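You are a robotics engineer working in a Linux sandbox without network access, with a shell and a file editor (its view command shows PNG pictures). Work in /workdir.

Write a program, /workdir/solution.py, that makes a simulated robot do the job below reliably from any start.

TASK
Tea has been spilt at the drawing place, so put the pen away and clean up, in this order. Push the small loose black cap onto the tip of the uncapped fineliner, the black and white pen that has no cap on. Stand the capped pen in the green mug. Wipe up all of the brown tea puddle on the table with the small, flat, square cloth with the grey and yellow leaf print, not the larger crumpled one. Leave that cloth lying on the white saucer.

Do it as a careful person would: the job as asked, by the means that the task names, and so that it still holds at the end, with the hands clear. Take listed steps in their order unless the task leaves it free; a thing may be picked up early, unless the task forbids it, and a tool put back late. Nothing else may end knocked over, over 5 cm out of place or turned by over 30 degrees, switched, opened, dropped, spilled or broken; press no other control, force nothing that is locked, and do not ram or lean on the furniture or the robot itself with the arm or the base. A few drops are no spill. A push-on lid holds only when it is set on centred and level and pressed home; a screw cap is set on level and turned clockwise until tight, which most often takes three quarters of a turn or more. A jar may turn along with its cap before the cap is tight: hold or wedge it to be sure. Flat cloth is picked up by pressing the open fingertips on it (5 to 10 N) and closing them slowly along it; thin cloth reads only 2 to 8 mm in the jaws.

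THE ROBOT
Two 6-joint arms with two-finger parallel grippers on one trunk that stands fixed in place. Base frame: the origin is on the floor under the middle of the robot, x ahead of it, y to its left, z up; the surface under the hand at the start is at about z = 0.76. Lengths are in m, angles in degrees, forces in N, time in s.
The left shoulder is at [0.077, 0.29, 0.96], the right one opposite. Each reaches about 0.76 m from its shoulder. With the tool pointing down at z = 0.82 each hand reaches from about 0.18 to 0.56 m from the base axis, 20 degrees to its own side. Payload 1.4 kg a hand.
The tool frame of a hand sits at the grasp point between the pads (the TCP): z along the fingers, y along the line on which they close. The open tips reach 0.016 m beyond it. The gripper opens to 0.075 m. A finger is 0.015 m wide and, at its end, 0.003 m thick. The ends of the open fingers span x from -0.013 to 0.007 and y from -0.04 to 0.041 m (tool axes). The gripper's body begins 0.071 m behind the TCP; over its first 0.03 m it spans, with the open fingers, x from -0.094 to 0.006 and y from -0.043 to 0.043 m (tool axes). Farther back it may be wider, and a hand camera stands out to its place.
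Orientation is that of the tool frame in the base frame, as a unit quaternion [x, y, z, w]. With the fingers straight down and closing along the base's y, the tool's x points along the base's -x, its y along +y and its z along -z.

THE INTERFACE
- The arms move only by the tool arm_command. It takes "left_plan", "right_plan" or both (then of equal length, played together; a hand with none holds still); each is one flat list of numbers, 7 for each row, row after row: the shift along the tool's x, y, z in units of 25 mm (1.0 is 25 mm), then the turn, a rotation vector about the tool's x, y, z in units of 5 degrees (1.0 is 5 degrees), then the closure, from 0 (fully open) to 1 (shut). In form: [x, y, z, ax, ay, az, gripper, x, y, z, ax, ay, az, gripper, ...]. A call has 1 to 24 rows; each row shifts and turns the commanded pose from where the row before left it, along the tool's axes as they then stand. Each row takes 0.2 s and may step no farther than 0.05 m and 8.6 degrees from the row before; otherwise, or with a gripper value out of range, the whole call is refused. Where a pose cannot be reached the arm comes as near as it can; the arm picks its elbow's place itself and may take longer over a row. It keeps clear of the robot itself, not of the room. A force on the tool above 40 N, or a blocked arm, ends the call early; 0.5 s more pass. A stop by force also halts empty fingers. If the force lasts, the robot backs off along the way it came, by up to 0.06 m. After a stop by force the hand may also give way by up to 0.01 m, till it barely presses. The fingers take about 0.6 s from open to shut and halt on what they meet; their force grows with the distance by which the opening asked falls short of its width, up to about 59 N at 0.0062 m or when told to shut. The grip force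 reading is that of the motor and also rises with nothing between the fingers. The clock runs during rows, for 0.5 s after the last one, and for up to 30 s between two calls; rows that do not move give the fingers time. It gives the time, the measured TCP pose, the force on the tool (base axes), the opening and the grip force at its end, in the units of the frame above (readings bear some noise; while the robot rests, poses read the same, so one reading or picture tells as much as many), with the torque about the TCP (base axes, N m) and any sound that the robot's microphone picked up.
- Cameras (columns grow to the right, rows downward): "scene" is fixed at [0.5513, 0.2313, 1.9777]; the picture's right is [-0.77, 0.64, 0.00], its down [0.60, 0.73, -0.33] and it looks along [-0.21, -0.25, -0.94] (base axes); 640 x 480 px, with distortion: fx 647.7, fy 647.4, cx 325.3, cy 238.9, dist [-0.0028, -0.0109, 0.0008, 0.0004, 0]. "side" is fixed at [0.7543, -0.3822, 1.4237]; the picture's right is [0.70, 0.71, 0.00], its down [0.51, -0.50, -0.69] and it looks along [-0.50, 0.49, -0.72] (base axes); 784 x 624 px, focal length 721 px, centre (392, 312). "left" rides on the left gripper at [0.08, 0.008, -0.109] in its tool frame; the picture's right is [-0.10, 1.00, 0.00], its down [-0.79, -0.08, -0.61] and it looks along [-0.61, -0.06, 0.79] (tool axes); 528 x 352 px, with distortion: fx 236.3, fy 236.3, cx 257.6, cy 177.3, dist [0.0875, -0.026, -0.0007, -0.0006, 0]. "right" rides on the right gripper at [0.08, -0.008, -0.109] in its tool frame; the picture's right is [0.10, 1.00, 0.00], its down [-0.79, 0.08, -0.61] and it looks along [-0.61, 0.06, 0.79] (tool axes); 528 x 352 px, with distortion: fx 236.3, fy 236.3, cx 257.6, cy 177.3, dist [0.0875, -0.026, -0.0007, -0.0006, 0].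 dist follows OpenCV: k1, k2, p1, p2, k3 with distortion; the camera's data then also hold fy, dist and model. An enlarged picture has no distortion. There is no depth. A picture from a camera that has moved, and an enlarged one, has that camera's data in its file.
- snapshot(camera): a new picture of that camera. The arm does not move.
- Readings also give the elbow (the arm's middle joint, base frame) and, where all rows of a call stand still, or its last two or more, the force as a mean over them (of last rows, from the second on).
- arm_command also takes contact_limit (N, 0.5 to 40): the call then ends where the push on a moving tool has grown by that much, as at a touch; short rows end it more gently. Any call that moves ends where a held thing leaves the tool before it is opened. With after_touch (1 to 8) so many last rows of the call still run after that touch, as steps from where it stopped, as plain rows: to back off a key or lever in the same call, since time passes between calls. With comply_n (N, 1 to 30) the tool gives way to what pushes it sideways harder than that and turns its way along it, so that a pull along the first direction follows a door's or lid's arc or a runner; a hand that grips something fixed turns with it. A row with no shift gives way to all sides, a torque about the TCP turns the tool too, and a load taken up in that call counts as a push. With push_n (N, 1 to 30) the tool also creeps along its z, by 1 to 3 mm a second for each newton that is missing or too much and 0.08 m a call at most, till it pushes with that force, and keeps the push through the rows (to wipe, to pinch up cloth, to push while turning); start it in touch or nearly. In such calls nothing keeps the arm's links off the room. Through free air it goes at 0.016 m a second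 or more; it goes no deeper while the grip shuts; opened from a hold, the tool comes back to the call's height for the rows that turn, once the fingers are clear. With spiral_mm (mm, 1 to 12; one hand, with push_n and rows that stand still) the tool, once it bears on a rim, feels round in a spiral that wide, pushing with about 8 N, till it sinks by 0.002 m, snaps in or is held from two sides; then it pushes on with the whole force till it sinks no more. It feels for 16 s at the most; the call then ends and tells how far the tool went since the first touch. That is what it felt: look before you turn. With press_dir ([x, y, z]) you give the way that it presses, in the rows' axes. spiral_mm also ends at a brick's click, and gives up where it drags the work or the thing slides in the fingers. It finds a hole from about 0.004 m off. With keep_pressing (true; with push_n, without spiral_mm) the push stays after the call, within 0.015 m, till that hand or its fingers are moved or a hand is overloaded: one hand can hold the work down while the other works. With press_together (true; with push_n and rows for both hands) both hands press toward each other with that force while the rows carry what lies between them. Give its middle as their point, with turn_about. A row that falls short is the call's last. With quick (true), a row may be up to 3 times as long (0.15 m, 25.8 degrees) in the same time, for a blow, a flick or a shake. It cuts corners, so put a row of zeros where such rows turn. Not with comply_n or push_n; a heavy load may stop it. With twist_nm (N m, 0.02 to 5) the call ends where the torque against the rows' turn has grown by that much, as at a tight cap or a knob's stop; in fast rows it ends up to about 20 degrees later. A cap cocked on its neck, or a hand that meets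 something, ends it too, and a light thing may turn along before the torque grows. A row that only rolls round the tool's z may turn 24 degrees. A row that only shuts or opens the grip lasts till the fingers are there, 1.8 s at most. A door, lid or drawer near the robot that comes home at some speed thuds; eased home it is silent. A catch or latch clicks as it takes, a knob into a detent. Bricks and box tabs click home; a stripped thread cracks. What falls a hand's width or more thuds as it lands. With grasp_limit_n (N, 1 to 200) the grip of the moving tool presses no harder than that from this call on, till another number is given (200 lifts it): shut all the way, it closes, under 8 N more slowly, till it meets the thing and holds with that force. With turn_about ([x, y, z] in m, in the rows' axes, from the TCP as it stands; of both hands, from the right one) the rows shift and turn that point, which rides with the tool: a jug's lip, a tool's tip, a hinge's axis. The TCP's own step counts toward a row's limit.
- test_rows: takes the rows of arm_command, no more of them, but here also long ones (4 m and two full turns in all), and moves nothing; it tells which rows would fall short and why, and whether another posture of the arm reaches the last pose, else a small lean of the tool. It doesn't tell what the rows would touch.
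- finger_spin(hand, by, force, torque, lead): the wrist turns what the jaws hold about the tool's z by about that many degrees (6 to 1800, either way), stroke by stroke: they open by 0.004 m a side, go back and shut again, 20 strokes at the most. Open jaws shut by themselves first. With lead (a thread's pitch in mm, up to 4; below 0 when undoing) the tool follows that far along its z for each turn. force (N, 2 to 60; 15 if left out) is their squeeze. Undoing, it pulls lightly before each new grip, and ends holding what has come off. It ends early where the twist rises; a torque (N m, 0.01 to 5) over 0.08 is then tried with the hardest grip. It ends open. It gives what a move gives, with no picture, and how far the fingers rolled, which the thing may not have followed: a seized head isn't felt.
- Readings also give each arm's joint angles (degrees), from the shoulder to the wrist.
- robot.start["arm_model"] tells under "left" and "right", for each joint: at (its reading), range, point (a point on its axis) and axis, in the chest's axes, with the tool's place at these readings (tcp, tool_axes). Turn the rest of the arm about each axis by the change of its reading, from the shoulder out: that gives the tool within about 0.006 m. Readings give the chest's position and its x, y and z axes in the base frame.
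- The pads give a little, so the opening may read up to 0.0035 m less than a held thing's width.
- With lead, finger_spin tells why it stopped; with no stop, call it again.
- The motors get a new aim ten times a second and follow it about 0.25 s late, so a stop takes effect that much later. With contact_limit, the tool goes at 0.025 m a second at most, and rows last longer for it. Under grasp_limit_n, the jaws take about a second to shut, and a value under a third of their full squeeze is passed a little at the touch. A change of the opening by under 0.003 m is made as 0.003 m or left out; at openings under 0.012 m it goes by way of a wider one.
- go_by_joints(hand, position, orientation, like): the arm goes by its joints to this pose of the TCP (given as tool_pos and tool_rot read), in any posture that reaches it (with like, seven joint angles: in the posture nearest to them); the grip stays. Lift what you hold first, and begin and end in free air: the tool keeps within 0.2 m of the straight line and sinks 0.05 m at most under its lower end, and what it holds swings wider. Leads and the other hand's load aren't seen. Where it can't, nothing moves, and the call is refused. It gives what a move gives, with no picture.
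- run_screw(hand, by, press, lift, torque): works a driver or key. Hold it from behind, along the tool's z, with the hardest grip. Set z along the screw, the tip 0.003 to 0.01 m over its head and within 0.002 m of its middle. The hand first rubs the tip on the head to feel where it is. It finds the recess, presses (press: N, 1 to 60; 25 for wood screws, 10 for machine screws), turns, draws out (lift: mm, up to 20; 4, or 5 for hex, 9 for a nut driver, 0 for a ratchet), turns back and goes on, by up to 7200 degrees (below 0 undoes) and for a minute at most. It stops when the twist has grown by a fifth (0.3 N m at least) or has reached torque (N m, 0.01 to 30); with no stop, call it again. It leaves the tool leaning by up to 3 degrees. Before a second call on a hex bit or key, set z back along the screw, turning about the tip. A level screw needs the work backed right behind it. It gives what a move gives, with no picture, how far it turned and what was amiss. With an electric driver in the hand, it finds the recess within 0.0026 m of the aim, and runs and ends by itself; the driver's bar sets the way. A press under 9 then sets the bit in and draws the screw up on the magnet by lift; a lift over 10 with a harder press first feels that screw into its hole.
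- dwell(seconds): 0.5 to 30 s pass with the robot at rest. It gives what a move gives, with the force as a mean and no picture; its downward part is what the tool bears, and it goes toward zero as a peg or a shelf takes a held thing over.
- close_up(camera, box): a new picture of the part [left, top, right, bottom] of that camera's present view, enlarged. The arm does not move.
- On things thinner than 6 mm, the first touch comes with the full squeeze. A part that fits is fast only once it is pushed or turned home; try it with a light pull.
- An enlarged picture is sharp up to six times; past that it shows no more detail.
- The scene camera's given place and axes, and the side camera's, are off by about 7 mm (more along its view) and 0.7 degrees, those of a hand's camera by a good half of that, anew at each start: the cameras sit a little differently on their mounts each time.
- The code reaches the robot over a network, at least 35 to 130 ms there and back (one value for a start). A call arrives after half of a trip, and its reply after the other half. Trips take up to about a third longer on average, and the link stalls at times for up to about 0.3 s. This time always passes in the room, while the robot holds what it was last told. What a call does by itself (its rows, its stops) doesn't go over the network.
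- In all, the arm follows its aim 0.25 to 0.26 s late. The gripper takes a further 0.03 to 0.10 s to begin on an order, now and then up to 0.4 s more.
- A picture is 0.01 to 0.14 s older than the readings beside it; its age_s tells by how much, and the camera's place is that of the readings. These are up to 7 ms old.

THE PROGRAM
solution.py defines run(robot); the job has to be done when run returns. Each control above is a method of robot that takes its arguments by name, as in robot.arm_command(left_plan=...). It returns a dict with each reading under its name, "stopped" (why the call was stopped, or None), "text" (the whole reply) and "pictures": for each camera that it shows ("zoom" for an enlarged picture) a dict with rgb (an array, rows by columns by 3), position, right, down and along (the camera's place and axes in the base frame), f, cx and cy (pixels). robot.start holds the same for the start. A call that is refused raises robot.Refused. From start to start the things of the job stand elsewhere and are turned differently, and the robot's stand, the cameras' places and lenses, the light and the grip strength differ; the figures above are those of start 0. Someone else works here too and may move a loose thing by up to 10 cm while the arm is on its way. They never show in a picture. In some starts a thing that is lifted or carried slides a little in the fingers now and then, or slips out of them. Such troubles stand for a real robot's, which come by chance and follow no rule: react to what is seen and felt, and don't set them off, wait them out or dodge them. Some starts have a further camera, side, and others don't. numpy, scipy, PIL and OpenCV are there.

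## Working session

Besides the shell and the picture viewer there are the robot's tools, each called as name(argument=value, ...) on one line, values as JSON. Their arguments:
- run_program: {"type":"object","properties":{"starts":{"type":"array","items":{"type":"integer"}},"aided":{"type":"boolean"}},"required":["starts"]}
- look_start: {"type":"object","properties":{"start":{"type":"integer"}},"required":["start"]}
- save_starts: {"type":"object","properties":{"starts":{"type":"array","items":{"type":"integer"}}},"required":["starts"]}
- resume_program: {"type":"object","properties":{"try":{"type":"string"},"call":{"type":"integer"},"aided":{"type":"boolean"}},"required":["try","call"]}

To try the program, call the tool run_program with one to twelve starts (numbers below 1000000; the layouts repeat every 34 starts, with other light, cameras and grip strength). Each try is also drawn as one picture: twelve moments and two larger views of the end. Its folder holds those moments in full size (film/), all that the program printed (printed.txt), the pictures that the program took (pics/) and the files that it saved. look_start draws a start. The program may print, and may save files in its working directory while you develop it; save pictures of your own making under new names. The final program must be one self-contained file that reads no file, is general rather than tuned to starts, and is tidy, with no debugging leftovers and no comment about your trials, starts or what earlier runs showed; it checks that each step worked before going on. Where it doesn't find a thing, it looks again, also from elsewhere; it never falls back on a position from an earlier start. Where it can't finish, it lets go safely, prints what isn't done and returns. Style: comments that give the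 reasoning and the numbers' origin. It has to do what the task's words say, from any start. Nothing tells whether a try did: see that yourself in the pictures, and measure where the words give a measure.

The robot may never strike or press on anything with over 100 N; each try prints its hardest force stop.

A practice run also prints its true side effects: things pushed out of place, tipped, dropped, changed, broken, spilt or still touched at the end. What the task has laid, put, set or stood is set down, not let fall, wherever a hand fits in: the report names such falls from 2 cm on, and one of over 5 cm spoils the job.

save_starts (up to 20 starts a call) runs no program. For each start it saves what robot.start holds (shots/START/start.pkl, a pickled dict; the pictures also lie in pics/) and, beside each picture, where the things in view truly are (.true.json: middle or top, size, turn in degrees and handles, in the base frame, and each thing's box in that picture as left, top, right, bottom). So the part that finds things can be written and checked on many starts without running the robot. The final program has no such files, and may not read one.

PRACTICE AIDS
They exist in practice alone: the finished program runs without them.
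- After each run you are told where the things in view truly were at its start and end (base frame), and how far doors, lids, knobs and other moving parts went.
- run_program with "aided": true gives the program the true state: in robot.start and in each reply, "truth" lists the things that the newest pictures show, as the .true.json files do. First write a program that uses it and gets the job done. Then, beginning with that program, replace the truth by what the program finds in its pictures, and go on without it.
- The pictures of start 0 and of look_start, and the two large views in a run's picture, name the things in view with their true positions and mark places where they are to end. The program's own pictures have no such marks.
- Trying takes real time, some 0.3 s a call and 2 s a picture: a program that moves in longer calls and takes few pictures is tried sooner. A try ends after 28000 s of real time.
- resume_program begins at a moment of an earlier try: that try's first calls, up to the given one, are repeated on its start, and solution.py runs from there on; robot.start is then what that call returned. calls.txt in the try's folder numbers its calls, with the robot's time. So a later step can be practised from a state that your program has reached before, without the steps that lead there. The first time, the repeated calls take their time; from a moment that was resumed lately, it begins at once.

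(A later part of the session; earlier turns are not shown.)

```bash
cd /workdir && cat src/j_job.py
```

```text
# ---------------------------------------------------------------------------------- looking and handling

OUTLINES = {"pen": WHOLE_PEN, "cap": WHOLE_CAP, "capped pen": CAPPED_PEN}
CLOTH_BUNDLE = Rod((-0.025, 0.0, 0.025), (-1.0, 0.0, 0.0), 0.05, 0.025)     # in the tool's frame


class Grasp:
    """A way of taking a rod from the table: `backward` has its front on the camera's side."""

    def __init__(self, room, hand, name, rod, backward):
        self.hand, self.rod = hand, rod
        if rod.stands:
            self.back, headings = 0.020, hand.bearing(rod.front) + np.radians([-105, 75])
        else:
            self.back = {"pen": 0.075, "cap": 0.028, "capped pen": CAPPED_LENGTH - 0.02}[name]
            headings = np.repeat(heading_of(-rod.axis if backward else rod.axis), 2)
        self.axes, self.mark = room.axes_for(hand, rod.at(self.back), headings, (0, 38), 8 if backward else 20,
                                             but=name, opening=0.04, loaded=False)

    def pose(self, height=0.0):
        if self.rod.stands:     # the pads reach a little past the grip, and leave the mouth free
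            return placed(self.axes, (0.0, 0.0, 0.012), self.rod.at(self.back) + height * UP)
        return placed(self.axes, FINGERTIP, on_table(self.rod.at(self.back), height - 0.001))

    def outcome(self):
        """The hand as it would be with the rod in it."""
        return self.hand.supposing(self.rod.moved(np.linalg.inv(self.pose())))


class Worker:
    """Finds things, takes them up and sets them down."""

    def __init__(self, robot):
        self.rig = Rig(robot)
        self.eyes = Eyes(self.rig)
        self.room = Room(self.rig, self.eyes)
        self.places = self.room.places
        self.misjudged = set()          # things that seemed moved and were not

    def parking(self, hand):
        """Beside the table's near edge, out of every camera's way."""
        side = 1 if hand is self.rig.left else -1
        return pose_of(pointing_down(side * np.pi / 4), [0.2, side * 0.52, 0.97])

    def look_round(self):
        for hand in self.rig.hands:
            hand.go(self.parking(hand), 0.04)
        view = self.room.survey()
        self.eyes.draw_map(view)
        for name in ("pen", "cap", "mug", "saucer", "cloth", "puddle"):
            self.spot(name, view)
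        self.room.far = 0.05 + max(middle_of(place)[0] for place in (MIDDLE, *self.places.values()))

    def spot(self, name, view):
        """Whether the view shows the thing; if so, its place is noted."""
        place = FINDERS[name](view)
        if place is None:
            return False
        if name in self.room.doubted and np.linalg.norm(middle_of(place) - middle_of(self.places[name])) < 0.005:
            self.misjudged.add(name)
        self.places[name] = place
        self.room.doubted.discard(name)
        return True

    def travel(self, hand, target, but=None):
        """Rise clear of the table, and of a mug whose place is in doubt; then go to the target."""
        floor = 0.025 + (MUG_HEIGHT + 0.02) * ("mug" in self.room.doubted)
        lowest = Body(hand, hand.joints).heights.min()
        if lowest < floor:
            hand.withdraw((floor + 0.02 - lowest) * UP)
        self.room.travel(hand, target, but)

    def park(self, hand):
        if np.linalg.norm(twist(hand.pose, self.parking(hand))) > 0.15:
            self.travel(hand, self.parking(hand))
            hand.fingers(FULL_OPENING)

    def make_way(self, hand, point):
        if hand.holds:
            self.travel(hand, self.room.aside(hand, point))
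        else:
            self.park(hand)

    def uncover(self, point):
        """Move the hands so that the scene camera sees all that lies round the point."""
        for hand in sorted(self.rig.hands, key=lambda hand: bool(hand.holds)):
            self.make_way(hand, point)

    def views(self, near):
        """One view of the table after another: from the scene camera, then from a free hand's."""
        self.uncover(near)
        yield self.room.survey()
        for hand in self.rig.hands:
            if hand.holds:
                self.travel(hand, self.room.aside(hand, on_table(hand.pose[:3, 3])))
                yield self.room.survey()
        for hand, side in zip(self.rig.hands, (1, -1)):
            if not hand.holds:
                for y in (0.25, 0.05):
                    spot = np.array([0.43, side * y, TABLE_Z + 0.18])
                    self.travel(hand, pose_of(pointing_down(hand.bearing(spot), 35), spot))
                    yield self.eyes.look(hand)
                self.park(hand)

    def find(self, name):
        """Where the thing is; it is looked for if that is not known."""
        if name in self.room.doubted or name not in self.places:
            near = middle_of(self.places.get(name, MIDDLE))
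            if not any(self.spot(name, view) for view in self.views(near)):
                raise Trouble(f"the {name} is nowhere to be seen")
        return self.places[name]

    def check_places(self, hand):
        """Look from the hand and from above.  Where bare wood shows in a thing's place, it was moved."""
        from_hand = self.eyes.look(hand)
        from_above = self.room.without_arms(self.eyes.whole("scene"))
        for name in ("mug", "saucer", "cloth"):
            if name not in self.places or name in self.room.doubted:
                continue
            middle = middle_of(self.places[name])
            if name == "mug":
                points = np.vstack([circle(middle + height * UP, MUG_RADIUS - 0.009) for height in (0.01, MUG_HEIGHT)])
            elif name == "saucer":
                points = circle(middle + SAUCER_HEIGHT * UP, SAUCER_RADIUS - 0.01)
            else:
                points = middle + 0.7 * (self.places[name][::37] - middle)
            views = [from_above] + [from_hand] * from_hand.located
            bare = max(self.eyes.map.shows_wood(view, points) for view in views)
            DEBUG['bare'](name, bare)
            if bare > (0.3 if name in self.misjudged else 0.06):
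                self.room.doubted.add(name)
                raise Trouble(f"the {name} has been moved")
        return from_hand

    def holder_of(self, name):
        return next((hand for hand in self.rig.hands if hand.holds == name), None)

    def lay_cloth(self, hand, spot, axes):
        self.travel(hand, placed(axes, FINGERTIP, spot + (HOVER + 0.02) * UP), but="saucer")
        self.check_places(hand)
        hand.go(placed(axes, FINGERTIP, spot + 0.015 * UP), 0.012)
        self.check_places(hand)
        hand.release(0.05, 8)
        hand.withdraw((HOVER + 0.02) * UP)

    def set_down(self, hand, heading=0.0):
        """Put what the hand holds on bare wood, a rod with about that heading, and park the hand."""
        if hand.holds:
            self.make_way(self.rig.other(hand), MIDDLE)
        if hand.holds == "cloth":
            spots = np.vstack([circle(MIDDLE, radius) for radius in (0.02, 0.04, 0.06, 0.08)])
            spot = spots[np.argmax(self.room.free_under(spots) - 0.2 * np.linalg.norm(spots - MIDDLE, axis=1))]
            axes, _ = self.room.axes_for(hand, spot + 0.02 * UP, hand.bearing(spot) + np.array([-1, 1]))
            self.lay_cloth(hand, spot, axes)
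        elif hand.holds:
            target = self.room.onto_table(hand, heading)
            self.travel(hand, shifted(target, 0.05 * UP))
            self.check_places(hand)
            hand.go(target, 0.008)
            hand.release(0.03)
            hand.withdraw(HOVER * UP)
        self.park(hand)

    def pick(self, name, grasp):
        """Take a rod.  On the way down the hand's camera checks twice that it is where it was."""
        hand = grasp.hand
        self.travel(hand, grasp.pose(HOVER))
        for height in (0.032, 0.0):
            view = self.check_places(hand) if height else self.eyes.look(hand)
            seen, contrast = OUTLINES[name].fit_on_table(grasp.rod, [view], 0.0015)
            DEBUG['pick'](self, hand, name, grasp.rod, seen, contrast, view)
            if contrast < SEEN or np.linalg.norm(seen.middle - grasp.rod.middle) > 0.012:
                self.room.doubted.add(name)
                raise Trouble(f"the {name} has been moved")
            grasp.rod = seen
            if height:
                hand.go(grasp.pose(height), 0.02, within=0.0015)
        hand.fingers(0.034)
        hand.go(grasp.pose(), 0.007, within=0.001 if name == "cap" else None)
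        del self.places[name]
        if name == "cap":       # close gently, or the first finger to arrive knocks it over
            hand.fingers(0.018)
            hand.fingers(0.0, grasp_limit_n=7)
        hand.fingers(0.0, grasp_limit_n=200)
        hand.fingers(0.0, 2)
        if not 0.006 < hand.opening < 0.0135:
            hand.release(0.034)
            raise Trouble(f"the fingers missed the {name}")
        held = grasp.rod.moved(np.linalg.inv(hand.pose))        # the fingers centre it between them
        hand.holds, hand.load = name, Rod(held.front * [1, 0, 1], held.axis * [1, 0, 1], held.length)
        hand.withdraw(0.045 * UP)

    def fetch(self, name, serves, heading=0.0):
        """The hand that holds the rod in a way that `serves` the next step.

        If it cannot be taken up so, it is taken anyhow and laid in the middle, with that heading.
        """
        for _ in range(4):
            hand = self.holder_of(name)
            if hand and serves(hand):
                return hand
            if hand:
                self.set_down(hand, heading)
            rod = self.find(name)
            self.uncover(rod.middle)
            if name == "capped pen":    # either end may stand in the mug
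                ways = [(rod, True), (rod.reversed(), True)]
            else:
                ways = [(rod, False)] + [(rod, True)] * (not rod.stands)
            grasps = [Grasp(self.room, hand, name, *way) for hand in self.rig.hands for way in ways]
            grasps = [grasp for grasp in grasps if grasp.mark > Room.ENOUGH]
            if not grasps:
                raise Trouble(f"the {name} lies out of reach")
            grasp = max(grasps, key=lambda grasp: (serves(grasp.outcome()), not grasp.hand.holds, grasp.mark))
            self.set_down(grasp.hand)
            self.pick(name, grasp)
        raise Trouble(f"the {name} cannot be got into a good grip")


# ---------------------------------------------------------------------------------- capping

class Capping:
    """The left hand holds the pen and the right hand the cap.  Places and forces are given in the
    cap's axes: into it, downward, and across.

    The pen's tip fits the mouth too closely to go in straight.  So it comes slanting down, and a
    little low; its upper edge dips into the mouth, and pushed upward it centres itself there.
    From that seat it can be brought in line and slid in.
    """

    AIM = np.array([-0.001, 0.0045, 0.0])       # the middle of the range from which it finds the seat
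    SEAT = np.array([0.0034, 0.0014, 0.0])      # where pictures show the tip when it is seated
    BEARING = np.array([2.0, -1.2, 0.0])        # the force that keeps it there

    def __init__(self, worker):
        self.worker, self.rig, self.eyes = worker, worker.rig, worker.eyes
        self.left, self.right = self.rig.hands
        self.force, self.postures, self.leads = None, None, None

    def sight(self, hand, outline, views, spread):
        """Where the views show what the hand holds.  It may have slid, so look wider if need be."""
        for times in (1, 3):
            seen, contrast = outline.fit(hand.rod, views, hand.pose, times * np.array(spread))
            DEBUG['meet'](self, hand, outline, seen, contrast, views)
            if contrast > 2 * SEEN:
                break
        # Something dull behind it halves the contrast, which will do where the thing was expected.
        if contrast < (SEEN / 2 if np.linalg.norm(seen.front - hand.rod.front) < 0.002 else SEEN):
            raise Trouble(f"the {hand.holds} is not seen where the hand should hold it")
        return seen

    def measure(self):
        """Learn how the pen and the cap lie in the hands, from two sides.  Gives the tip's place.

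        Only their places relative to each other matter.  The cap rides with its hand's camera, and
        the scene camera's picture is laid onto the cap, so the hands' misreadings drop out.
        """
        left, right = self.rig.hands
        spot = (left.rod.at(0.03) + right.rod.at(0.01)) / 2
        reach = 0.035 + np.linalg.norm(left.rod.front - right.rod.front) / 2
        near, above = (self.eyes.close(camera, spot, reach) for camera in ("right", "scene"))
        right.feel(self.sight(right, CAP_FRONT, [near], [0.0005, 0.0007, 0.001, 0.01, 0.003, 0.01]))
        cap = self.sight(right, CAP_FRONT, [above], [0.0015, 0.0015, 0.0015, 0.005, 0.015, 0.005])
        above.position = above.position + right.rod.front - cap.front
        right.feel(Rod(right.rod.front, cap.axis, CAP_LENGTH))
        left.feel(self.sight(left, PEN_FRONT, [near, above], [0.002, 0.0015, 0.002, 0.01, 0.025, 0.01]))
        DEBUG['tip'](self, 'seen')
        return self.tip

    @property
    def axes(self):
        return basis(-self.right.rod.axis, -UP)

    @property
    def tip(self):
        """Where the readings put the pen's tip."""
        return (self.left.rod.front - self.right.rod.front) @ self.axes

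    def pen_pose(self, tilt, tip):
        """The left hand's pose with the pen so tilted, and its tip there."""
        rotation = swing(self.left.rod.axis, self.axes @ level(tilt)) @ self.left.pose[:3, :3]
        return placed(rotation, self.left.load.front, self.right.rod.front + self.axes @ tip)

    def brace(self):
        """Take the hands' postures, and their commands' leads, as those with no force between them."""
        self.force, self.postures = np.zeros(3), [hand.joints for hand in self.rig.hands]
        self.leads = [hand.command - hand.joints for hand in self.rig.hands]

    def press(self, forces, posture=None):
        """Rows in which pen and cap push on each other with these forces, while the pen goes to a posture."""
        postures = [self.postures[0] if posture is None else posture, self.postures[1]]
        ways = np.linspace(self.postures, postures, len(forces) + 1, axis=1)[:, 1:]
        self.force, self.postures, forces = forces[-1], postures, forces @ self.axes.T
        self.rig.play({hand: np.clip(way + lead + hand.arm.give(way, hand.load.front, sign * forces),
                                     hand.arm.low, hand.arm.high)
                       for hand, way, lead, sign in zip(self.rig.hands, ways, self.leads, (1, -1))})

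    def guide(self, tilt, tip, force):
        """Lead the pen to that tilt and place while the force goes over to a new one."""
        self.press(np.linspace(self.force, force, 9)[1:], self.left.joints_for(self.pen_pose(tilt, tip)))
        DEBUG['tip'](self, 'guided')

    def part(self):
< truncated lines 306-313 >
...s do not show it there."""
        for short in (0.012, 0.003, 0.0, 0.0, 0.0):
            self.left.go(self.pen_pose(TILT, self.AIM - [short, 0, 0]), 0.01, within=0.0008)
            miss = np.abs(self.measure() - self.AIM)
            if not short and np.all(miss < [0.002, 0.001, 0.001]):
                break
        self.brace()
        for push in (0.3, 2.0):
            self.guide(TILT, self.AIM + [0.003, 0, 0], (push, 0, 0))
        for _ in range(4):
            miss = self.measure() - self.SEAT
            if np.linalg.norm(miss[1:]) < 0.0007 and miss[0] > -0.0012:
                return True
            if not (-0.0003 < miss[1] < 0.006 and abs(miss[2]) < 0.0012 + 1.5 * miss[1] and miss[0] < 0.002):
                return False        # from here it would slide off the rim
            self.guide(TILT, self.SEAT - miss * [0, 0.3, 0.5], self.BEARING)
        return False

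    def slide_in(self):
        """Bring the seated pen in line and slide it in.  False if it goes astray."""
        for share in (2 / 3, 1 / 3, 0.0):
            self.guide(share * TILT, self.SEAT * [1, share, 0] + [0.003 * (1 - share), 0, 0], self.BEARING)
            if np.linalg.norm(self.tip[1:]) > 0.007:
                return False
        for _ in range(5):
            if np.linalg.norm(self.tip[1:]) > 0.006 or self.tip[0] > PEN_SHOULDER - 0.003:
                break
            self.guide(0.0, self.tip * [1, 0, 0], (3, 0, 0))
        return np.linalg.norm(self.tip[1:]) < 0.005 and 0.010 < self.tip[0] < PEN_SHOULDER + 0.008

    def pulse(self, force):
        """Build a force up along the pen and let it off again, within one call: a call that ends
        with the joints wound up counts as blocked, and the robot's backing off would pull the cap off."""
        self.postures, self.leads = [hand.joints for hand in self.rig.hands], (0.0, 0.0)
        rise = np.append(np.linspace(0, force, 7)[1:], force)
        self.press(np.outer(np.append(rise, rise[::-1] - force / 6 * (np.arange(7) > 0)), (1, 0, 0)))
        DEBUG['tip'](self, 'pulse %g' % force)

    def snap(self):
        """Push the cap home.  It is fast if it is heard to snap, or if it withstands a light pull."""
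        for force in (15, 22):
            self.rig.heard = ""
            self.pulse(force)
            if "snap" in self.rig.heard and "pop" not in self.rig.heard:
                return True
        depth = self.tip[0]
        self.pulse(-3.5)        # a loose cap slides at 2 N, a fast one holds over 5 N
        return self.tip[0] > max(depth, PEN_SHOULDER - 0.003) - 0.003

    def join(self):
        """From 4 cm apart to the cap being fast."""
        self.measure()
        for _ in range(4):
            if self.seat() and self.slide_in() and self.snap():
                return
            DEBUG['say']('  entry failed', (self.tip * 1000).round(1))
            self.part()
        raise Trouble("the cap did not go on")


# ---------------------------------------------------------------------------------- the job

class Job(Worker):
    """The steps of the job.  Each can be begun again after Trouble, from whatever state that left."""

    def __init__(self, robot):
        super().__init__(robot)
        self.wet_view = None            # the puddle before it was first touched

    def cap_pen(self):
        left, right = self.rig.hands
        while (left.holds, right.holds) != ("pen", "cap"):
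            # The pen points away from its hand's camera; the cap's mouth must be in view of its own.
            self.fetch("pen", lambda hand: hand.name == "left" and hand.load.axis[0] < 0, left.bearing(MIDDLE))
            self.fetch("cap", lambda hand: hand.name == "right" and hand.load.axis[0] > -0.5, right.bearing(MIDDLE) + np.pi)
        pen_pose, cap_pose, mark = self.room.meeting(left, right)
        DEBUG['fine_']('meeting', DEBUG['marks'])
        if mark < Room.ENOUGH:
            self.set_down(right)
            raise Trouble("the hands find no room to meet")
        if Body(left, left.joints).gap_to(Body.at(right, cap_pose)) < 0.03:
            self.travel(left, self.room.aside(left, on_table(cap_pose[:3, 3])))
        self.travel(right, cap_pose)
        right.go(cap_pose, within=0.002)
        self.check_places(right)
        self.travel(left, shifted(pen_pose, 0.02 * UP))
        self.eyes.look(left)
        left.go(pen_pose, 0.015)
        capping = Capping(self)
        try:
            capping.join()
        except Trouble:
            if left.holds and right.holds:
                capping.part()
                if len(self.room.met) % 2 == 0:     # another place has not helped, so change the grip
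                    self.set_down(right)
            raise
        pen = left.rod.reversed()
        right.holds = "capped pen"
        right.feel(Rod(pen.front, pen.axis, CAPPED_LENGTH))
        left.release(0.035)
        left.withdraw(-0.045 * left.pose[:3, 2])

    def pen_stands(self):
        foot = self.find("mug").foot
        self.uncover(foot)
        return pen_in_mug(self.room.close(foot + MUG_HEIGHT * UP, 0.07), foot)

    def stand_pen(self):
        if not self.holder_of("capped pen") and self.pen_stands():
            return
        self.find("mug")
        hand = self.fetch("capped pen", lambda hand: self.room.into_mug(hand)[2] > Room.ENOUGH)
        self.set_down(self.rig.other(hand))
        over, inside, _ = self.room.into_mug(hand)
        DEBUG['fine_']('mug', DEBUG['marks'])
        self.travel(hand, over)
        self.check_places(hand)
        hand.go(over, 0.02, within=0.002)
        hand.go(inside, 0.012)
        self.check_places(hand)
        self.room.stood_pen = level(heading_of(-hand.rod.axis))
        hand.release(0.04)
        hand.withdraw(-0.05 * hand.pose[:3, 2])
        if not self.pen_stands():
            self.room.doubted.add("mug")
            raise Trouble("the pen is not seen in the mug")

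    def plan_pinch(self, hand):
        """Best done square to the cloth's edges, which gives the shortest bundle."""
        points = self.places["cloth"]
        edge = np.radians(cv2.minAreaRect(points[:, :2].astype(np.float32))[2])
        spot = on_table(middle_of(points))
        return self.room.axes_for(hand, spot, hand.bearing(spot) + np.array([-1.2, 1.2]), but="saucer", opening=FULL_OPENING,
                                  liked=lambda heading: 0.85 + 0.15 * np.cos(4 * (heading - edge)))

    def plan_wipe(self, hand, points):
        middle = middle_of(points)
        rim = points[np.argmax(points @ circle(np.zeros(3), 1.0, 8).T, axis=0)]
        return self.room.axes_for(hand, middle + 0.8 * (rim - middle) + 0.005 * UP, hand.bearing(middle) + np.array([-1.5, 1.5]),
                                  rolls=(-20, 20), opening=0.007, loaded=False)

    def plan_laying(self, hand):
        spot = self.places["saucer"] + SAUCER_HEIGHT * UP
        return self.room.axes_for(hand, spot, hand.bearing(spot) + np.array([-1.5, 1.5]), but="saucer", opening=0.05)

    def pinch(self, hand):
        """Press the open fingertips on the cloth and draw them together slowly."""
        axes, _ = self.plan_pinch(hand)
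        spot = on_table(middle_of(self.places["cloth"]))
        self.travel(hand, placed(axes, FINGERTIP, spot + HOVER * UP))
        self.check_places(hand)
        hand.go(placed(axes, FINGERTIP, spot + 0.025 * UP), 0.02, within=0.0015)
        self.check_places(hand)
        hand.go(placed(axes, FINGERTIP, spot + 0.003 * UP), 0.008)
        del self.places["cloth"]
        resting = hand.command
        pressing = resting + hand.arm.give(hand.joints, FINGERTIP, -7 * UP)     # the task says 5 to 10 N
        self.rig.play({hand: np.linspace(resting, pressing, 6)[1:]})
        DEBUG['cloth'](self, hand, 'pressed')
        hand.fingers(0.0, 15, grasp_limit_n=200)
        DEBUG['cloth'](self, hand, 'shut')
        self.rig.play({hand: np.linspace(pressing, resting, 5)[1:]})
        if hand.opening < EMPTY:
            raise Trouble("the fingers did not gather the cloth")
        hand.holds, hand.load = "cloth", CLOTH_BUNDLE
        hand.withdraw(0.075 * UP)
        DEBUG['cloth'](self, hand, 'lifted')

    def take_cloth(self, *plans):
        """The hand with the cloth, which can carry out the first plan and, if it may be, the others."""
        for _ in range(3):
            hand = self.holder_of("cloth")
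            if hand and plans[0](hand)[1] > Room.ENOUGH:
                return hand
            for hand in self.rig.hands:     # a hand that cannot use the cloth passes it on by way of the table
                self.set_down(hand)
            self.find("cloth")
            marks = {hand: [plan(hand)[1] for plan in (self.plan_pinch, *plans)] for hand in self.rig.hands}
            DEBUG['fine_']('cloth marks', {h.name: np.round(m, 2) for h, m in marks.items()})
            hand = max(marks, key=lambda hand: (*(mark > Room.ENOUGH for mark in marks[hand]), min(marks[hand])))
            if marks[hand][0] < Room.ENOUGH:
                break
            self.pinch(hand)
        raise Trouble("the cloth cannot be brought to where it is needed")

    def rub(self, hand, points, slant):
        """Sweep the cloth over the points in strokes 12 mm apart, pressing lightly.  Gives its track."""
        axes, _ = self.plan_wipe(hand, points)
        DEBUG['fine_']('wipe', DEBUG['marks'])
        across = level(heading_of(axes[:, 1]) + slant)      # sideways the leaning fingers do not dig in
        ahead = np.cross(across, UP)
        lines = np.linspace((points @ ahead).max(), (points @ ahead).min(), 2 + int(np.ptp(points @ ahead) / 0.012))
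        corners = []
        for k, line in enumerate(lines):
            near = points[np.abs(points @ ahead - line) < 0.012] @ across
            if len(near):
                corners += [on_table(line * ahead + end * across, 0.005) for end in (near.min() - 0.005, near.max() + 0.005)[::(-1) ** k]]
        spots = np.vstack([np.linspace(a, b, 2 + int(np.linalg.norm(b - a) / 0.01))[1:] for a, b in zip(corners, corners[1:])])

        # Draw the spots that lie too near the mug, or too far off, toward the one that is easiest.
        def ease(spots):
            bodies = (Body.at(hand, placed(axes, FINGERTIP, spots + height * UP), loaded=False) for height in (0, HOVER))
            return np.min([self.room.marks(body)[0] for body in bodies], axis=(0, 1))
        easiest = spots[np.argmax(ease(spots))]
        if ease(easiest) < Room.ENOUGH:
            raise Trouble("some tea lies out of reach")
        drawn = spots + np.linspace(0, 1, 21)[:, None, None] * (easiest - spots)
        spots = drawn[np.argmax(ease(drawn) > Room.ENOUGH, axis=0), np.arange(len(spots))]
        self.travel(hand, placed(axes, FINGERTIP, spots[0] + HOVER * UP))
        self.check_places(hand)
        hand.go(placed(axes, FINGERTIP, spots[0]), 0.012)
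        postures = hand.joints_for(placed(axes, FINGERTIP, spots))
        going = np.gradient(spots, axis=0)
        forces = -4 * UP + 3 * going / np.maximum(np.linalg.norm(going, axis=1, keepdims=True), 0.004)
        forces *= np.minimum(np.minimum(np.arange(len(spots)) + 1, np.arange(len(spots))[::-1]) / 2, 1)[:, None]
        self.rig.play({hand: hand.led(postures) + hand.arm.give(postures, FINGERTIP, forces)})
        DEBUG['cloth'](self, hand, 'rubbed')
        hand.withdraw(HOVER * UP)
        return spots

    def wipe_tea(self):
        self.find("saucer")
        puddle = self.find("puddle")
        middle = middle_of(puddle)
        hand = self.take_cloth(lambda hand: self.plan_wipe(hand, middle + 0.3 * (puddle - middle)),
                               lambda hand: self.plan_wipe(hand, puddle), self.plan_laying)
        aside = self.room.aside(hand, middle)

        def look():
            self.travel(hand, aside)
            return self.room.close(middle, 0.10)

        def near(points, others, reach):
            return cKDTree(np.reshape(others, (-1, 3))[:, :2]).query(points[:, :2])[0] < reach

        if not self.wet_view:
            self.wet_view = look()
            self.spot("puddle", self.wet_view)          # it has had time to spread
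            puddle = self.places["puddle"]
        self.rub(hand, puddle, 0.0)
        wet, dry = tea_left(self.wet_view, look(), puddle), []
        DEBUG['wet'](self, wet, puddle)
        wider = middle + 1.3 * (puddle - middle)        # the first pass pushes some tea past the edges
        for count, slant in enumerate(np.radians([35, -35, 0, 35, -35])):
            track = self.rub(hand, wet if count else np.vstack([wet, wider]), slant)
            before, wet = wet, tea_left(self.wet_view, look(), puddle)
            DEBUG['wet'](self, wet, puddle)
            if len(wet) < 0.05 * len(puddle):           # a speck that rubbing does not change is in the wood
                dry += list(wet[near(wet, before, 0.003) & near(wet, track, 0.012)])
            wet = wet[~near(wet, dry, 0.003)]
            if len(wet) < 10:                           # square millimetres: less than one drop
                return
        raise Trouble("some tea is left")

    def cloth_lies(self):
        """Whether the cloth lies on the saucer, well within its rim."""
        saucer = self.find("saucer")
        off = np.linalg.norm(middle_of(self.find("cloth"))[:2] - saucer[:2])
        DEBUG['fine_']('cloth off the saucer by', off)
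        return off < 0.6 * SAUCER_RADIUS

    def leave_cloth(self):
        if not self.holder_of("cloth") and self.cloth_lies():
            return
        saucer = self.find("saucer")
        hand = self.take_cloth(self.plan_laying)
        self.lay_cloth(hand, saucer + 0.006 * UP, self.plan_laying(hand)[0])
        if not self.cloth_lies():
            raise Trouble("the cloth does not lie on the saucer")

    def let_go(self):
        for hand in sorted(self.rig.hands, key=lambda hand: bool(hand.holds)):
            self.set_down(hand)

    def attempt(self, name, step, times):
        """Whether the step got done.  Before each try, things that were moved are looked for."""
        for _ in range(times):
            try:
                for thing in sorted(self.room.doubted & {"mug", "saucer"}):
                    self.find(thing)
                step()
                return True
            except Exception as trouble:        # whatever it was, the hands must still end up safe
                DEBUG['trace'](trouble)
                DEBUG['say'](f"While {name}, {trouble}.")
        return False


def run(robot):
    job = Job(robot)
    steps = {"capping the pen": job.cap_pen, "standing the pen in the mug": job.stand_pen,
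             "wiping up the tea": job.wipe_tea, "leaving the cloth on the saucer": job.leave_cloth}
    undone = []
    job.look_round()
    for name, step in steps.items():
        if (undone and step == job.stand_pen) or not job.attempt(name, step, 6):
            undone.append(name)
    job.attempt("letting go", job.let_go, 3)
    print("Not done:", ", ".join(undone) or "nothing")
```

```bash
cd /workdir && cat src/h_room.py && sed -n 300,316p src/j_job.py
```

```text
# ---------------------------------------------------------------------------------- room to move

FINGERTIP = np.array([0.004, 0.0, 0.016])       # in the tool's frame: what touches the table first
HOVER = 0.06                                    # a hand arrives this far above its work
TILT = np.radians(28)                           # the pen enters its cap at this slant
MOVED = 0.10                                    # how far someone may have moved a thing

# Spheres (tool x, y, z, radius) that cover the hand.  For the fingers, y is a share of the opening.
FINGER_SPHERES = np.array([(-0.002, 0.5, 0.008, 0.009), (-0.008, 0.5, -0.008, 0.016), (-0.022, 0.35, -0.035, 0.026)])
GRIPPER_SPHERES = np.array([(x, y, -0.07, 0.02) for x in (-0.078, -0.044, -0.01) for y in (-0.028, 0, 0.028)]
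                           + [(-0.06, 0, -0.05, 0.022), (-0.043, 0, -0.11, 0.033), (-0.043, 0, -0.15, 0.035),
                              (0.02, 0, -0.12, 0.01), (0.05, 0, -0.12, 0.012), (0.08, 0, -0.12, 0.02)])
SHOULDER_PLATE = np.array([(0.06, 0.0, 0.84), (0.125, 0.5, 0.033)])     # middle and half sizes


class Body:
    """Spheres round a hand, its load and its arm, for a stack of postures."""

    def __init__(self, hand, joints, opening=None, loaded=True):
        error = hand.misreading.at(hand.joints)
        poses, points, _ = hand.arm.chain(joints)
        self.hand, self.poses, self.leeway = hand, twisted(poses, error), hand.arm.leeway(joints)
        opening = hand.opening if opening is None else opening
        fingers = FINGER_SPHERES[:, None] * [[1, -opening, 1, 1], [1, opening, 1, 1]]
        tips = [fingers[0], fingers[1]]
        if loaded and hand.load:
            tips.append(np.column_stack([hand.load.at(np.linspace(0, hand.load.length, 6)),
                                         np.full(6, hand.load.radius)]))
        spheres = np.vstack(tips + [fingers[2], GRIPPER_SPHERES])
        shoulder, elbow, wrist, wrist_end = np.moveaxis(points[..., 1:5, :] + error[:3], -2, 0)
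        links = np.stack([wrist_end, *np.linspace(wrist, elbow, 6), *np.linspace(elbow, shoulder, 5)[1:3]], axis=-2)
        self.centres = np.concatenate([apply(self.poses[..., None, :, :], spheres[:, :3]), links], axis=-2)
        self.radii = np.append(spheres[:, 3], np.full(links.shape[-2], 0.045))
        self.heights = self.centres[..., 2] - TABLE_Z - self.radii
        self.rest = slice(sum(map(len, tips)), None)        # the spheres that have no business at the table

    @classmethod
    def at(cls, hand, poses, **options):
        """The same for tool poses; those out of reach get a leeway below zero."""
        joints, miss = hand.arm.solve(twisted(poses, -hand.misreading.at(hand.joints)), hand.arm.home)
        body = cls(hand, joints, **options)
        body.leeway = np.where(miss < 0.001, body.leeway, -50 * miss)
        return body

    def gap_to(self, other):
        apart = np.linalg.norm(self.centres[..., :, None, :] - other.centres[..., None, :, :], axis=-1)
        return (apart - self.radii[:, None] - other.radii).min(axis=(-2, -1))

    def gap_to_post(self, foot, radius, height):
        beside = np.linalg.norm(self.centres[..., :2] - foot[:2], axis=-1) - radius
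        above = self.centres[..., 2] - TABLE_Z - height
        outside = np.hypot(np.maximum(beside, 0), np.maximum(above, 0))
        return (outside + np.minimum(np.maximum(beside, above), 0) - self.radii).min(axis=-1)

    def gap_to_sight(self, point, camera, spheres=slice(None)):
        """How clear of this body the line of sight from a point to a camera is."""
        ray = unit(camera - point)[..., None, :]
        offsets = self.centres - point[..., None, :]
        along = np.maximum(np.sum(offsets * ray, axis=-1, keepdims=True), 0)
        return (np.linalg.norm(offsets - along * ray, axis=-1) - self.radii)[..., spheres].min(axis=-1)


def search(limits, rate, count=400):
    """Rate random tries within the limits, and narrow the search round the best.

    `rate` gives two lists of marks: for what must be, and for what should be.  A mark is 0 at the
    limit and 1 where there is enough.  Gives the best try and its worst mark of the first kind.
    """
    low, high = np.transpose(limits)
    tries = RANDOM.uniform(low, high, (count, len(low)))
    for narrowing in (0.12, 0.06, 0.03, 0.0):
        must, should = (np.array([np.reshape(mark, (len(tries), -1)).min(axis=1) for mark in marks])
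                        for marks in rate(tries))
        order = np.argsort(np.sum(6 * np.maximum(1 - must, 0) ** 2, axis=0) + np.sum(np.clip(1 - should, 0, 2) ** 2, axis=0))
        DEBUG['marks'] = (must[:, order[0]].round(2), should[:, order[0]].round(2), tries[order[0]])
        elite = tries[order[:10]]
        drawn = np.repeat(elite, count // 30, axis=0)
        tries = np.vstack([elite, np.clip(drawn + RANDOM.normal(0, narrowing * (high - low), drawn.shape), low, high)])
    return elite[0], must[:, order[0]].min()


def middle_of(place):
    """The middle of a thing's place, whichever form that has."""
    if isinstance(place, Rod):
        return place.middle
    return place.foot if isinstance(place, Mug) else np.reshape(place, (-1, 3)).mean(axis=0)


def holding(load, front, heading, rise, roll):
    """Tool poses that put a held rod's front there, pointing that way and rolled about its axis."""
    axis, side = rising(heading, rise), level(heading + np.pi / 2)
    across = side * np.cos(roll)[..., None] + np.cross(axis, side) * np.sin(roll)[..., None]
    return placed(basis(axis, across) @ basis(load.axis, np.array([0.0, 1.0, 0.0])).T, load.front, front)


class Room:
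    """Knows what the hands must keep clear of, and chooses poses and ways that do."""

    # Whatever else is on the table is taken to be low on this side of the job's things, or they
    # would be out of reach, and of any height beyond them.
    CLUTTER = 0.06
    ENOUGH = 0.2        # a plan with a worse mark than this is not carried out

    def __init__(self, rig, eyes):
        self.rig, self.eyes = rig, eyes
        self.places = {}                # by name: where each thing on the table was last seen
        self.doubted = set()            # the names of those that have been moved since
        self.stood_pen = None           # the way that the pen leans in the mug
        self.met = []                   # where the cap hand's camera was at earlier meetings
        self.far = WORK_AREA[1]         # how far ahead the job's things lie

    def posts(self):
        """Upright cylinders (name, foot, radius, height) round the things that stand up."""
        mug, saucer, cap = (self.places.get(name) for name in ("mug", "saucer", "cap"))
        posts = []
        if mug is not None:
            posts += [("mug", mug.foot, MUG_RADIUS, MUG_HEIGHT)]
            posts += [("mug", mug.foot + reach * mug.handle, 0.012, MUG_HEIGHT - 0.01) for reach in (0.05, 0.065)]
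            if self.stood_pen is not None:
                posts += [("mug", mug.foot + MUG_RADIUS * self.stood_pen, 0.025, MUG_HEIGHT + 0.03)]
        if saucer is not None:
            posts += [("saucer", saucer, SAUCER_RADIUS, SAUCER_HEIGHT)]
        if cap is not None and cap.stands:
            posts += [("cap", cap.front, 2 * ROD_RADIUS, CAP_LENGTH)]
        return [(name, foot, radius + MOVED * (name in self.doubted), height) for name, foot, radius, height in posts]

    def without_arms(self, view):
        """The scene camera's view with the arms masked out: a camera's bracket looks much like a pen."""
        mask = np.zeros(view.rgb.shape[:2], np.uint8)
        for body in (Body(hand, hand.joints) for hand in self.rig.hands):
            for centre, radius in zip(body.centres, body.radii):
                cv2.circle(mask, view.project(centre).astype(int).tolist(),
                           int((radius + 0.012) / view.pixel_size(centre)), 1, cv2.FILLED)
        view.hidden = mask > 0
        return view

    def survey(self):
        return self.without_arms(self.eyes.survey())

    def close(self, point, reach):
        return self.without_arms(self.eyes.close("scene", point, reach))

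    def marks(self, body, but=None, other=None):
        """Marks for reach and for the gaps to table, robot and things; and two for the gaps to clutter."""
        other = other or Body(self.rig.other(body.hand), self.rig.other(body.hand).joints)
        outside = np.maximum(np.abs(body.centres - SHOULDER_PLATE[0]) - SHOULDER_PLATE[1], 0)
        gaps = [body.heights[..., body.rest].min(axis=-1), (np.linalg.norm(outside, axis=-1) - body.radii).min(axis=-1),
                body.gap_to(other)]
        gaps += [body.gap_to_post(*post) for name, *post in self.posts() if name != but]
        bare = self.eyes.map.bare_under(body.centres)
        low = np.maximum(bare - body.radii, body.heights - self.CLUTTER)[..., body.rest]
        tall = np.maximum(bare, self.far - body.centres[..., 0]) - body.radii
        return [body.leeway, np.min(gaps, axis=0) / 0.025], [1 + low / 0.06, 0.7 + tall / 0.08]

    def free_under(self, points):
        """How far the table is bare and dry all round the spots under these points."""
        free = self.eyes.map.bare_under(points)
        for name, place in self.places.items():
            radius = 0.02 if name == "cap" else 0.055
            free = np.minimum(free, np.linalg.norm((points - middle_of(place))[..., :2], axis=-1) - radius)
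        return np.maximum(free, 0)

    def over_bare_wood(self, hand, poses):
        """A mark for what lies under the load, should it slip out."""
        ends = hand.load.at(np.array([0, 0.5, 1]) * hand.load.length)
        return self.free_under(apply(poses[..., None, :, :], ends)).mean(axis=-1) / 0.06

    def travel(self, hand, target, but=None):
        """Go to the target by a way that is clear, short and low: a bulge on the straight way in joints."""
        goal = hand.joints_for(target)
        parts = np.linspace(0, 1, 17)[1:-1, None]

        def way(bulge):
            return hand.joints + parts * (goal - hand.joints) + np.sin(np.pi * parts) ** 0.7 * bulge[..., None, :]

        def rate(tries):
            body = Body(hand, way(tries))
            (reach, gap), should = self.marks(body, but)
            lowest = body.heights.min(axis=-1)
            should += [np.minimum(gap, 1).mean(axis=1), 1 - np.linalg.norm(tries, axis=1) / 1.5]
            if "mug" in self.places:        # it may be moved while the hand is on its way
                wide = body.gap_to_post(self.places["mug"].foot, MUG_RADIUS + MOVED, MUG_HEIGHT)
                should += [np.minimum(0.8 + wide / 0.05, 1).mean(axis=1)]
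            if hand.load:
                should += [np.minimum(self.over_bare_wood(hand, body.poses), 1).mean(axis=1), 1.2 - lowest / 0.3]
            return [3 * reach, gap, lowest / 0.03], should
        bulge, mark = search(np.multiply.outer([0.35, 0.45, 0.45, 0.5, 0.3, 0.3], [-1, 1]), rate, 200)
        if mark < -0.3:
            raise Trouble(f"the {hand.name} hand finds no clear way")
        hand.follow(np.vstack([way(bulge), goal]))

    def axes_for(self, hand, spots, headings, leans=(10, 42), lean=20, rolls=(0, 0), liked=None, but=None, **options):
        """Tool axes with which the fingertips can be at all the spots and above them, and their mark."""
        spots = np.vstack([spots, spots + HOVER * UP])

        def axes(tries):
            heading, leaning, roll = np.transpose(tries)
            return turn(level(heading) * np.radians(roll)[..., None]) @ pointing_down(heading, leaning)

        def rate(tries):
            must, should = self.marks(Body.at(hand, placed(axes(tries)[:, None], FINGERTIP, spots), **options), but)
            should += list(1 - np.abs(tries - [np.mean(headings), lean, 0]).T / [[8], [40], [40]])
            return must, should + ([liked(tries[:, 0])] if liked else [])
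        best, mark = search([headings, leans, rolls], rate, 150)
        return axes(best), mark

    def aside(self, hand, point):
        """A pose in which a loaded hand waits low over bare wood.  It leaves what lies round the
        point in the scene camera's sight, and room for the other hand to work there."""
        camera, other = self.eyes.camera("scene").position, self.rig.other(hand)
        worker = Body.at(other, placed(pointing_down(other.bearing(point), 25), FINGERTIP, point))

        def poses(tries):
            x, y, height, heading, lean = np.transpose(tries)
            return pose_of(pointing_down(heading, lean), np.stack([x, y, TABLE_Z + height], axis=-1))

        def rate(tries):
            body = Body.at(hand, poses(tries))
            must, should = self.marks(body)
            lowest = body.heights.min(axis=-1)
            should += [self.over_bare_wood(hand, body.poses), 1.2 - lowest / 0.2, body.gap_to(worker) / 0.04,
                       np.min([body.gap_to_sight(spot, camera) for spot in circle(point, 0.05, 6)], axis=0) / 0.03,
                       1 - np.linalg.norm(body.poses[:, :3, 3] - hand.pose[:3, 3], axis=1) / 0.6]
            return must + [lowest / 0.035], should
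        return poses(search([(0.25, self.far - 0.07), (-0.42, 0.36), (0.05, 0.2), (-2.0, 2.0), (0, 45)], rate, 2000)[0])

    def meeting(self, pen_hand, cap_hand):
        """Poses in which the hands hold the pen's tip 4 cm before the cap's mouth, and their mark.

        The cap hand's camera and the scene camera have to see that from clearly different sides,
        against bare wood, and from elsewhere than at a meeting that failed.
        """
        scene = self.eyes.camera("scene").position

        def pen_poses(tries, depth=0.0, tilt=0.0):
            heading, rise, roll, _ = np.transpose(tries)[3:]
            return holding(pen_hand.load, tries[..., :3] + depth * rising(heading, rise), heading, rise - tilt, roll)

        def cap_poses(tries):
            heading, rise, _, roll = np.transpose(tries)[3:]
            return holding(cap_hand.load, tries[..., :3], heading + np.pi, -rise, roll)

        def rate(tries):
            mouth, axis = tries[:, :3], rising(tries[:, 3], tries[:, 4])
            cap = Body.at(cap_hand, cap_poses(tries), loaded=False)
            entering, *others = (Body.at(pen_hand, pen_poses(tries, depth, tilt), loaded=False) for depth, tilt
                                 in ((0.0, TILT), (-0.04, TILT), (-0.02, 0.0), (PEN_SHOULDER, 0.0)))
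            must, should = self.marks(cap)
            for pen in (entering, *others):
                must += self.marks(pen, other=cap)[0] + [pen.heights / 0.04]
            eye = (cap.poses @ cap_hand.mount)[:, :3, 3]
            planes = [np.cross(unit(camera - mouth), axis) for camera in (eye, scene)]
            should += [np.linalg.norm(np.cross(*planes), axis=1) / 0.6, -unit(mouth - eye)[:, 2] / 0.6]
            for point in (mouth + 0.012 * axis, mouth - 0.04 * axis):
                should += [body.gap_to_sight(point, scene, body.rest) / 0.015 for body in (entering, cap)]
                should += [self.eyes.map.bare_behind(point, camera) / 0.018 for camera in (eye, scene)]
            should += [self.over_bare_wood(body.hand, body.poses) for body in (entering, cap)]
            should += [0.3 + np.linalg.norm(eye - earlier, axis=1) / 0.1 for earlier in self.met]
            return must, should
        best, mark = search([(0.30, 0.48), (-0.10, 0.12), (TABLE_Z + 0.07, TABLE_Z + 0.15),
                             *np.radians([(-115, -40), (5, 45), (-60, 60), (-150, 150)])], rate, 1500)
        self.met.append(apply(cap_poses(best), cap_hand.mount[:3, 3]))
        return pen_poses(best, -0.04, TILT), cap_poses(best), mark

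    def into_mug(self, hand):
        """Poses with the pen's foot over the mug and on its floor, and their mark.

        The pen is set down leaning, as it will come to rest, so that it has little left to topple.
        """
        mug = self.places["mug"].foot
        to_puddle = unit(middle_of(self.places.get("puddle", MIDDLE)) - mug)       # leave that side free

        def poses(tries):
            heading, slant, roll = np.transpose(tries)
            return [holding(hand.load, foot, heading, slant - np.pi / 2, roll)
                    for foot in (mug + (MUG_HEIGHT + 0.03) * UP, mug + MUG_FLOOR * UP + 0.014 * level(heading))]

        def rate(tries):
            over, inside = poses(tries)
            must, should = self.marks(Body.at(hand, over))
            must += [1.5 * mark for mark in self.marks(Body.at(hand, inside, opening=0.04, loaded=False))[0]]
            return must, should + [tries[:, 1] / np.radians(20), 0.7 + 0.3 * level(tries[:, 0]) @ to_puddle]
        best, mark = search(np.radians([(-180, 180), (8, 20), (-180, 180)]), rate, 1000)
        return *poses(best), mark

    def onto_table(self, hand, heading):
        """A pose that sets the load down on bare wood: a cap that stood upright again, all else flat."""
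        upright = hand.holds == "cap" and hand.load.axis[2] > 0.8

        def poses(tries):
            x, y, way, rise, roll = np.transpose(tries)
            front = np.stack([x, y, TABLE_Z + hand.load.radius * np.cos(rise)], axis=-1)
            return holding(hand.load, front + level(way) * np.cos(rise)[..., None] * hand.load.length / 2, way, rise, roll)

        def rate(tries):
            body = Body.at(hand, poses(tries))
            must, should = self.marks(body)
            must += [self.over_bare_wood(hand, body.poses), 1 + body.heights[:, :2] / 0.01]
            should += [1 - np.linalg.norm(tries[:, :2] - MIDDLE[:2], axis=1) / 0.2, 1 + (not upright) * tries[:, 3] / 0.3,
                       0.5 + 0.5 * np.cos(tries[:, 2] - heading)]
            return must, should
        rises = (-90, -90) if upright else (-25, 0)
        return poses(search([(0.28, 0.55), (-0.3, 0.3), *np.radians([(-180, 180), rises, (-180, 180)])], rate, 3000)[0])
    def guide(self, tilt, tip, force):
        """Lead the pen to that tilt and place while the force goes over to a new one."""
        self.press(np.linspace(self.force, force, 9)[1:], self.left.joints_for(self.pen_pose(tilt, tip)))
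        DEBUG['tip'](self, 'guided')

    def part(self):
        """Let the force off, and draw the pen back from the cap."""
        if self.force is not None:
            self.press(np.linspace(self.force, 0.0, 4)[1:], self.left.joints)
        self.force = None
        self.left.withdraw(max(self.tip[0] + 0.02, 0.005) * self.right.rod.axis, 0.008)

    def seat(self):
        """Aim, touch, and push the tip into its seat.  False if pictures do not show it there."""
        for short in (0.012, 0.003, 0.0, 0.0, 0.0):
            self.left.go(self.pen_pose(TILT, self.AIM - [short, 0, 0]), 0.01, within=0.0008)
            miss = np.abs(self.measure() - self.AIM)
```

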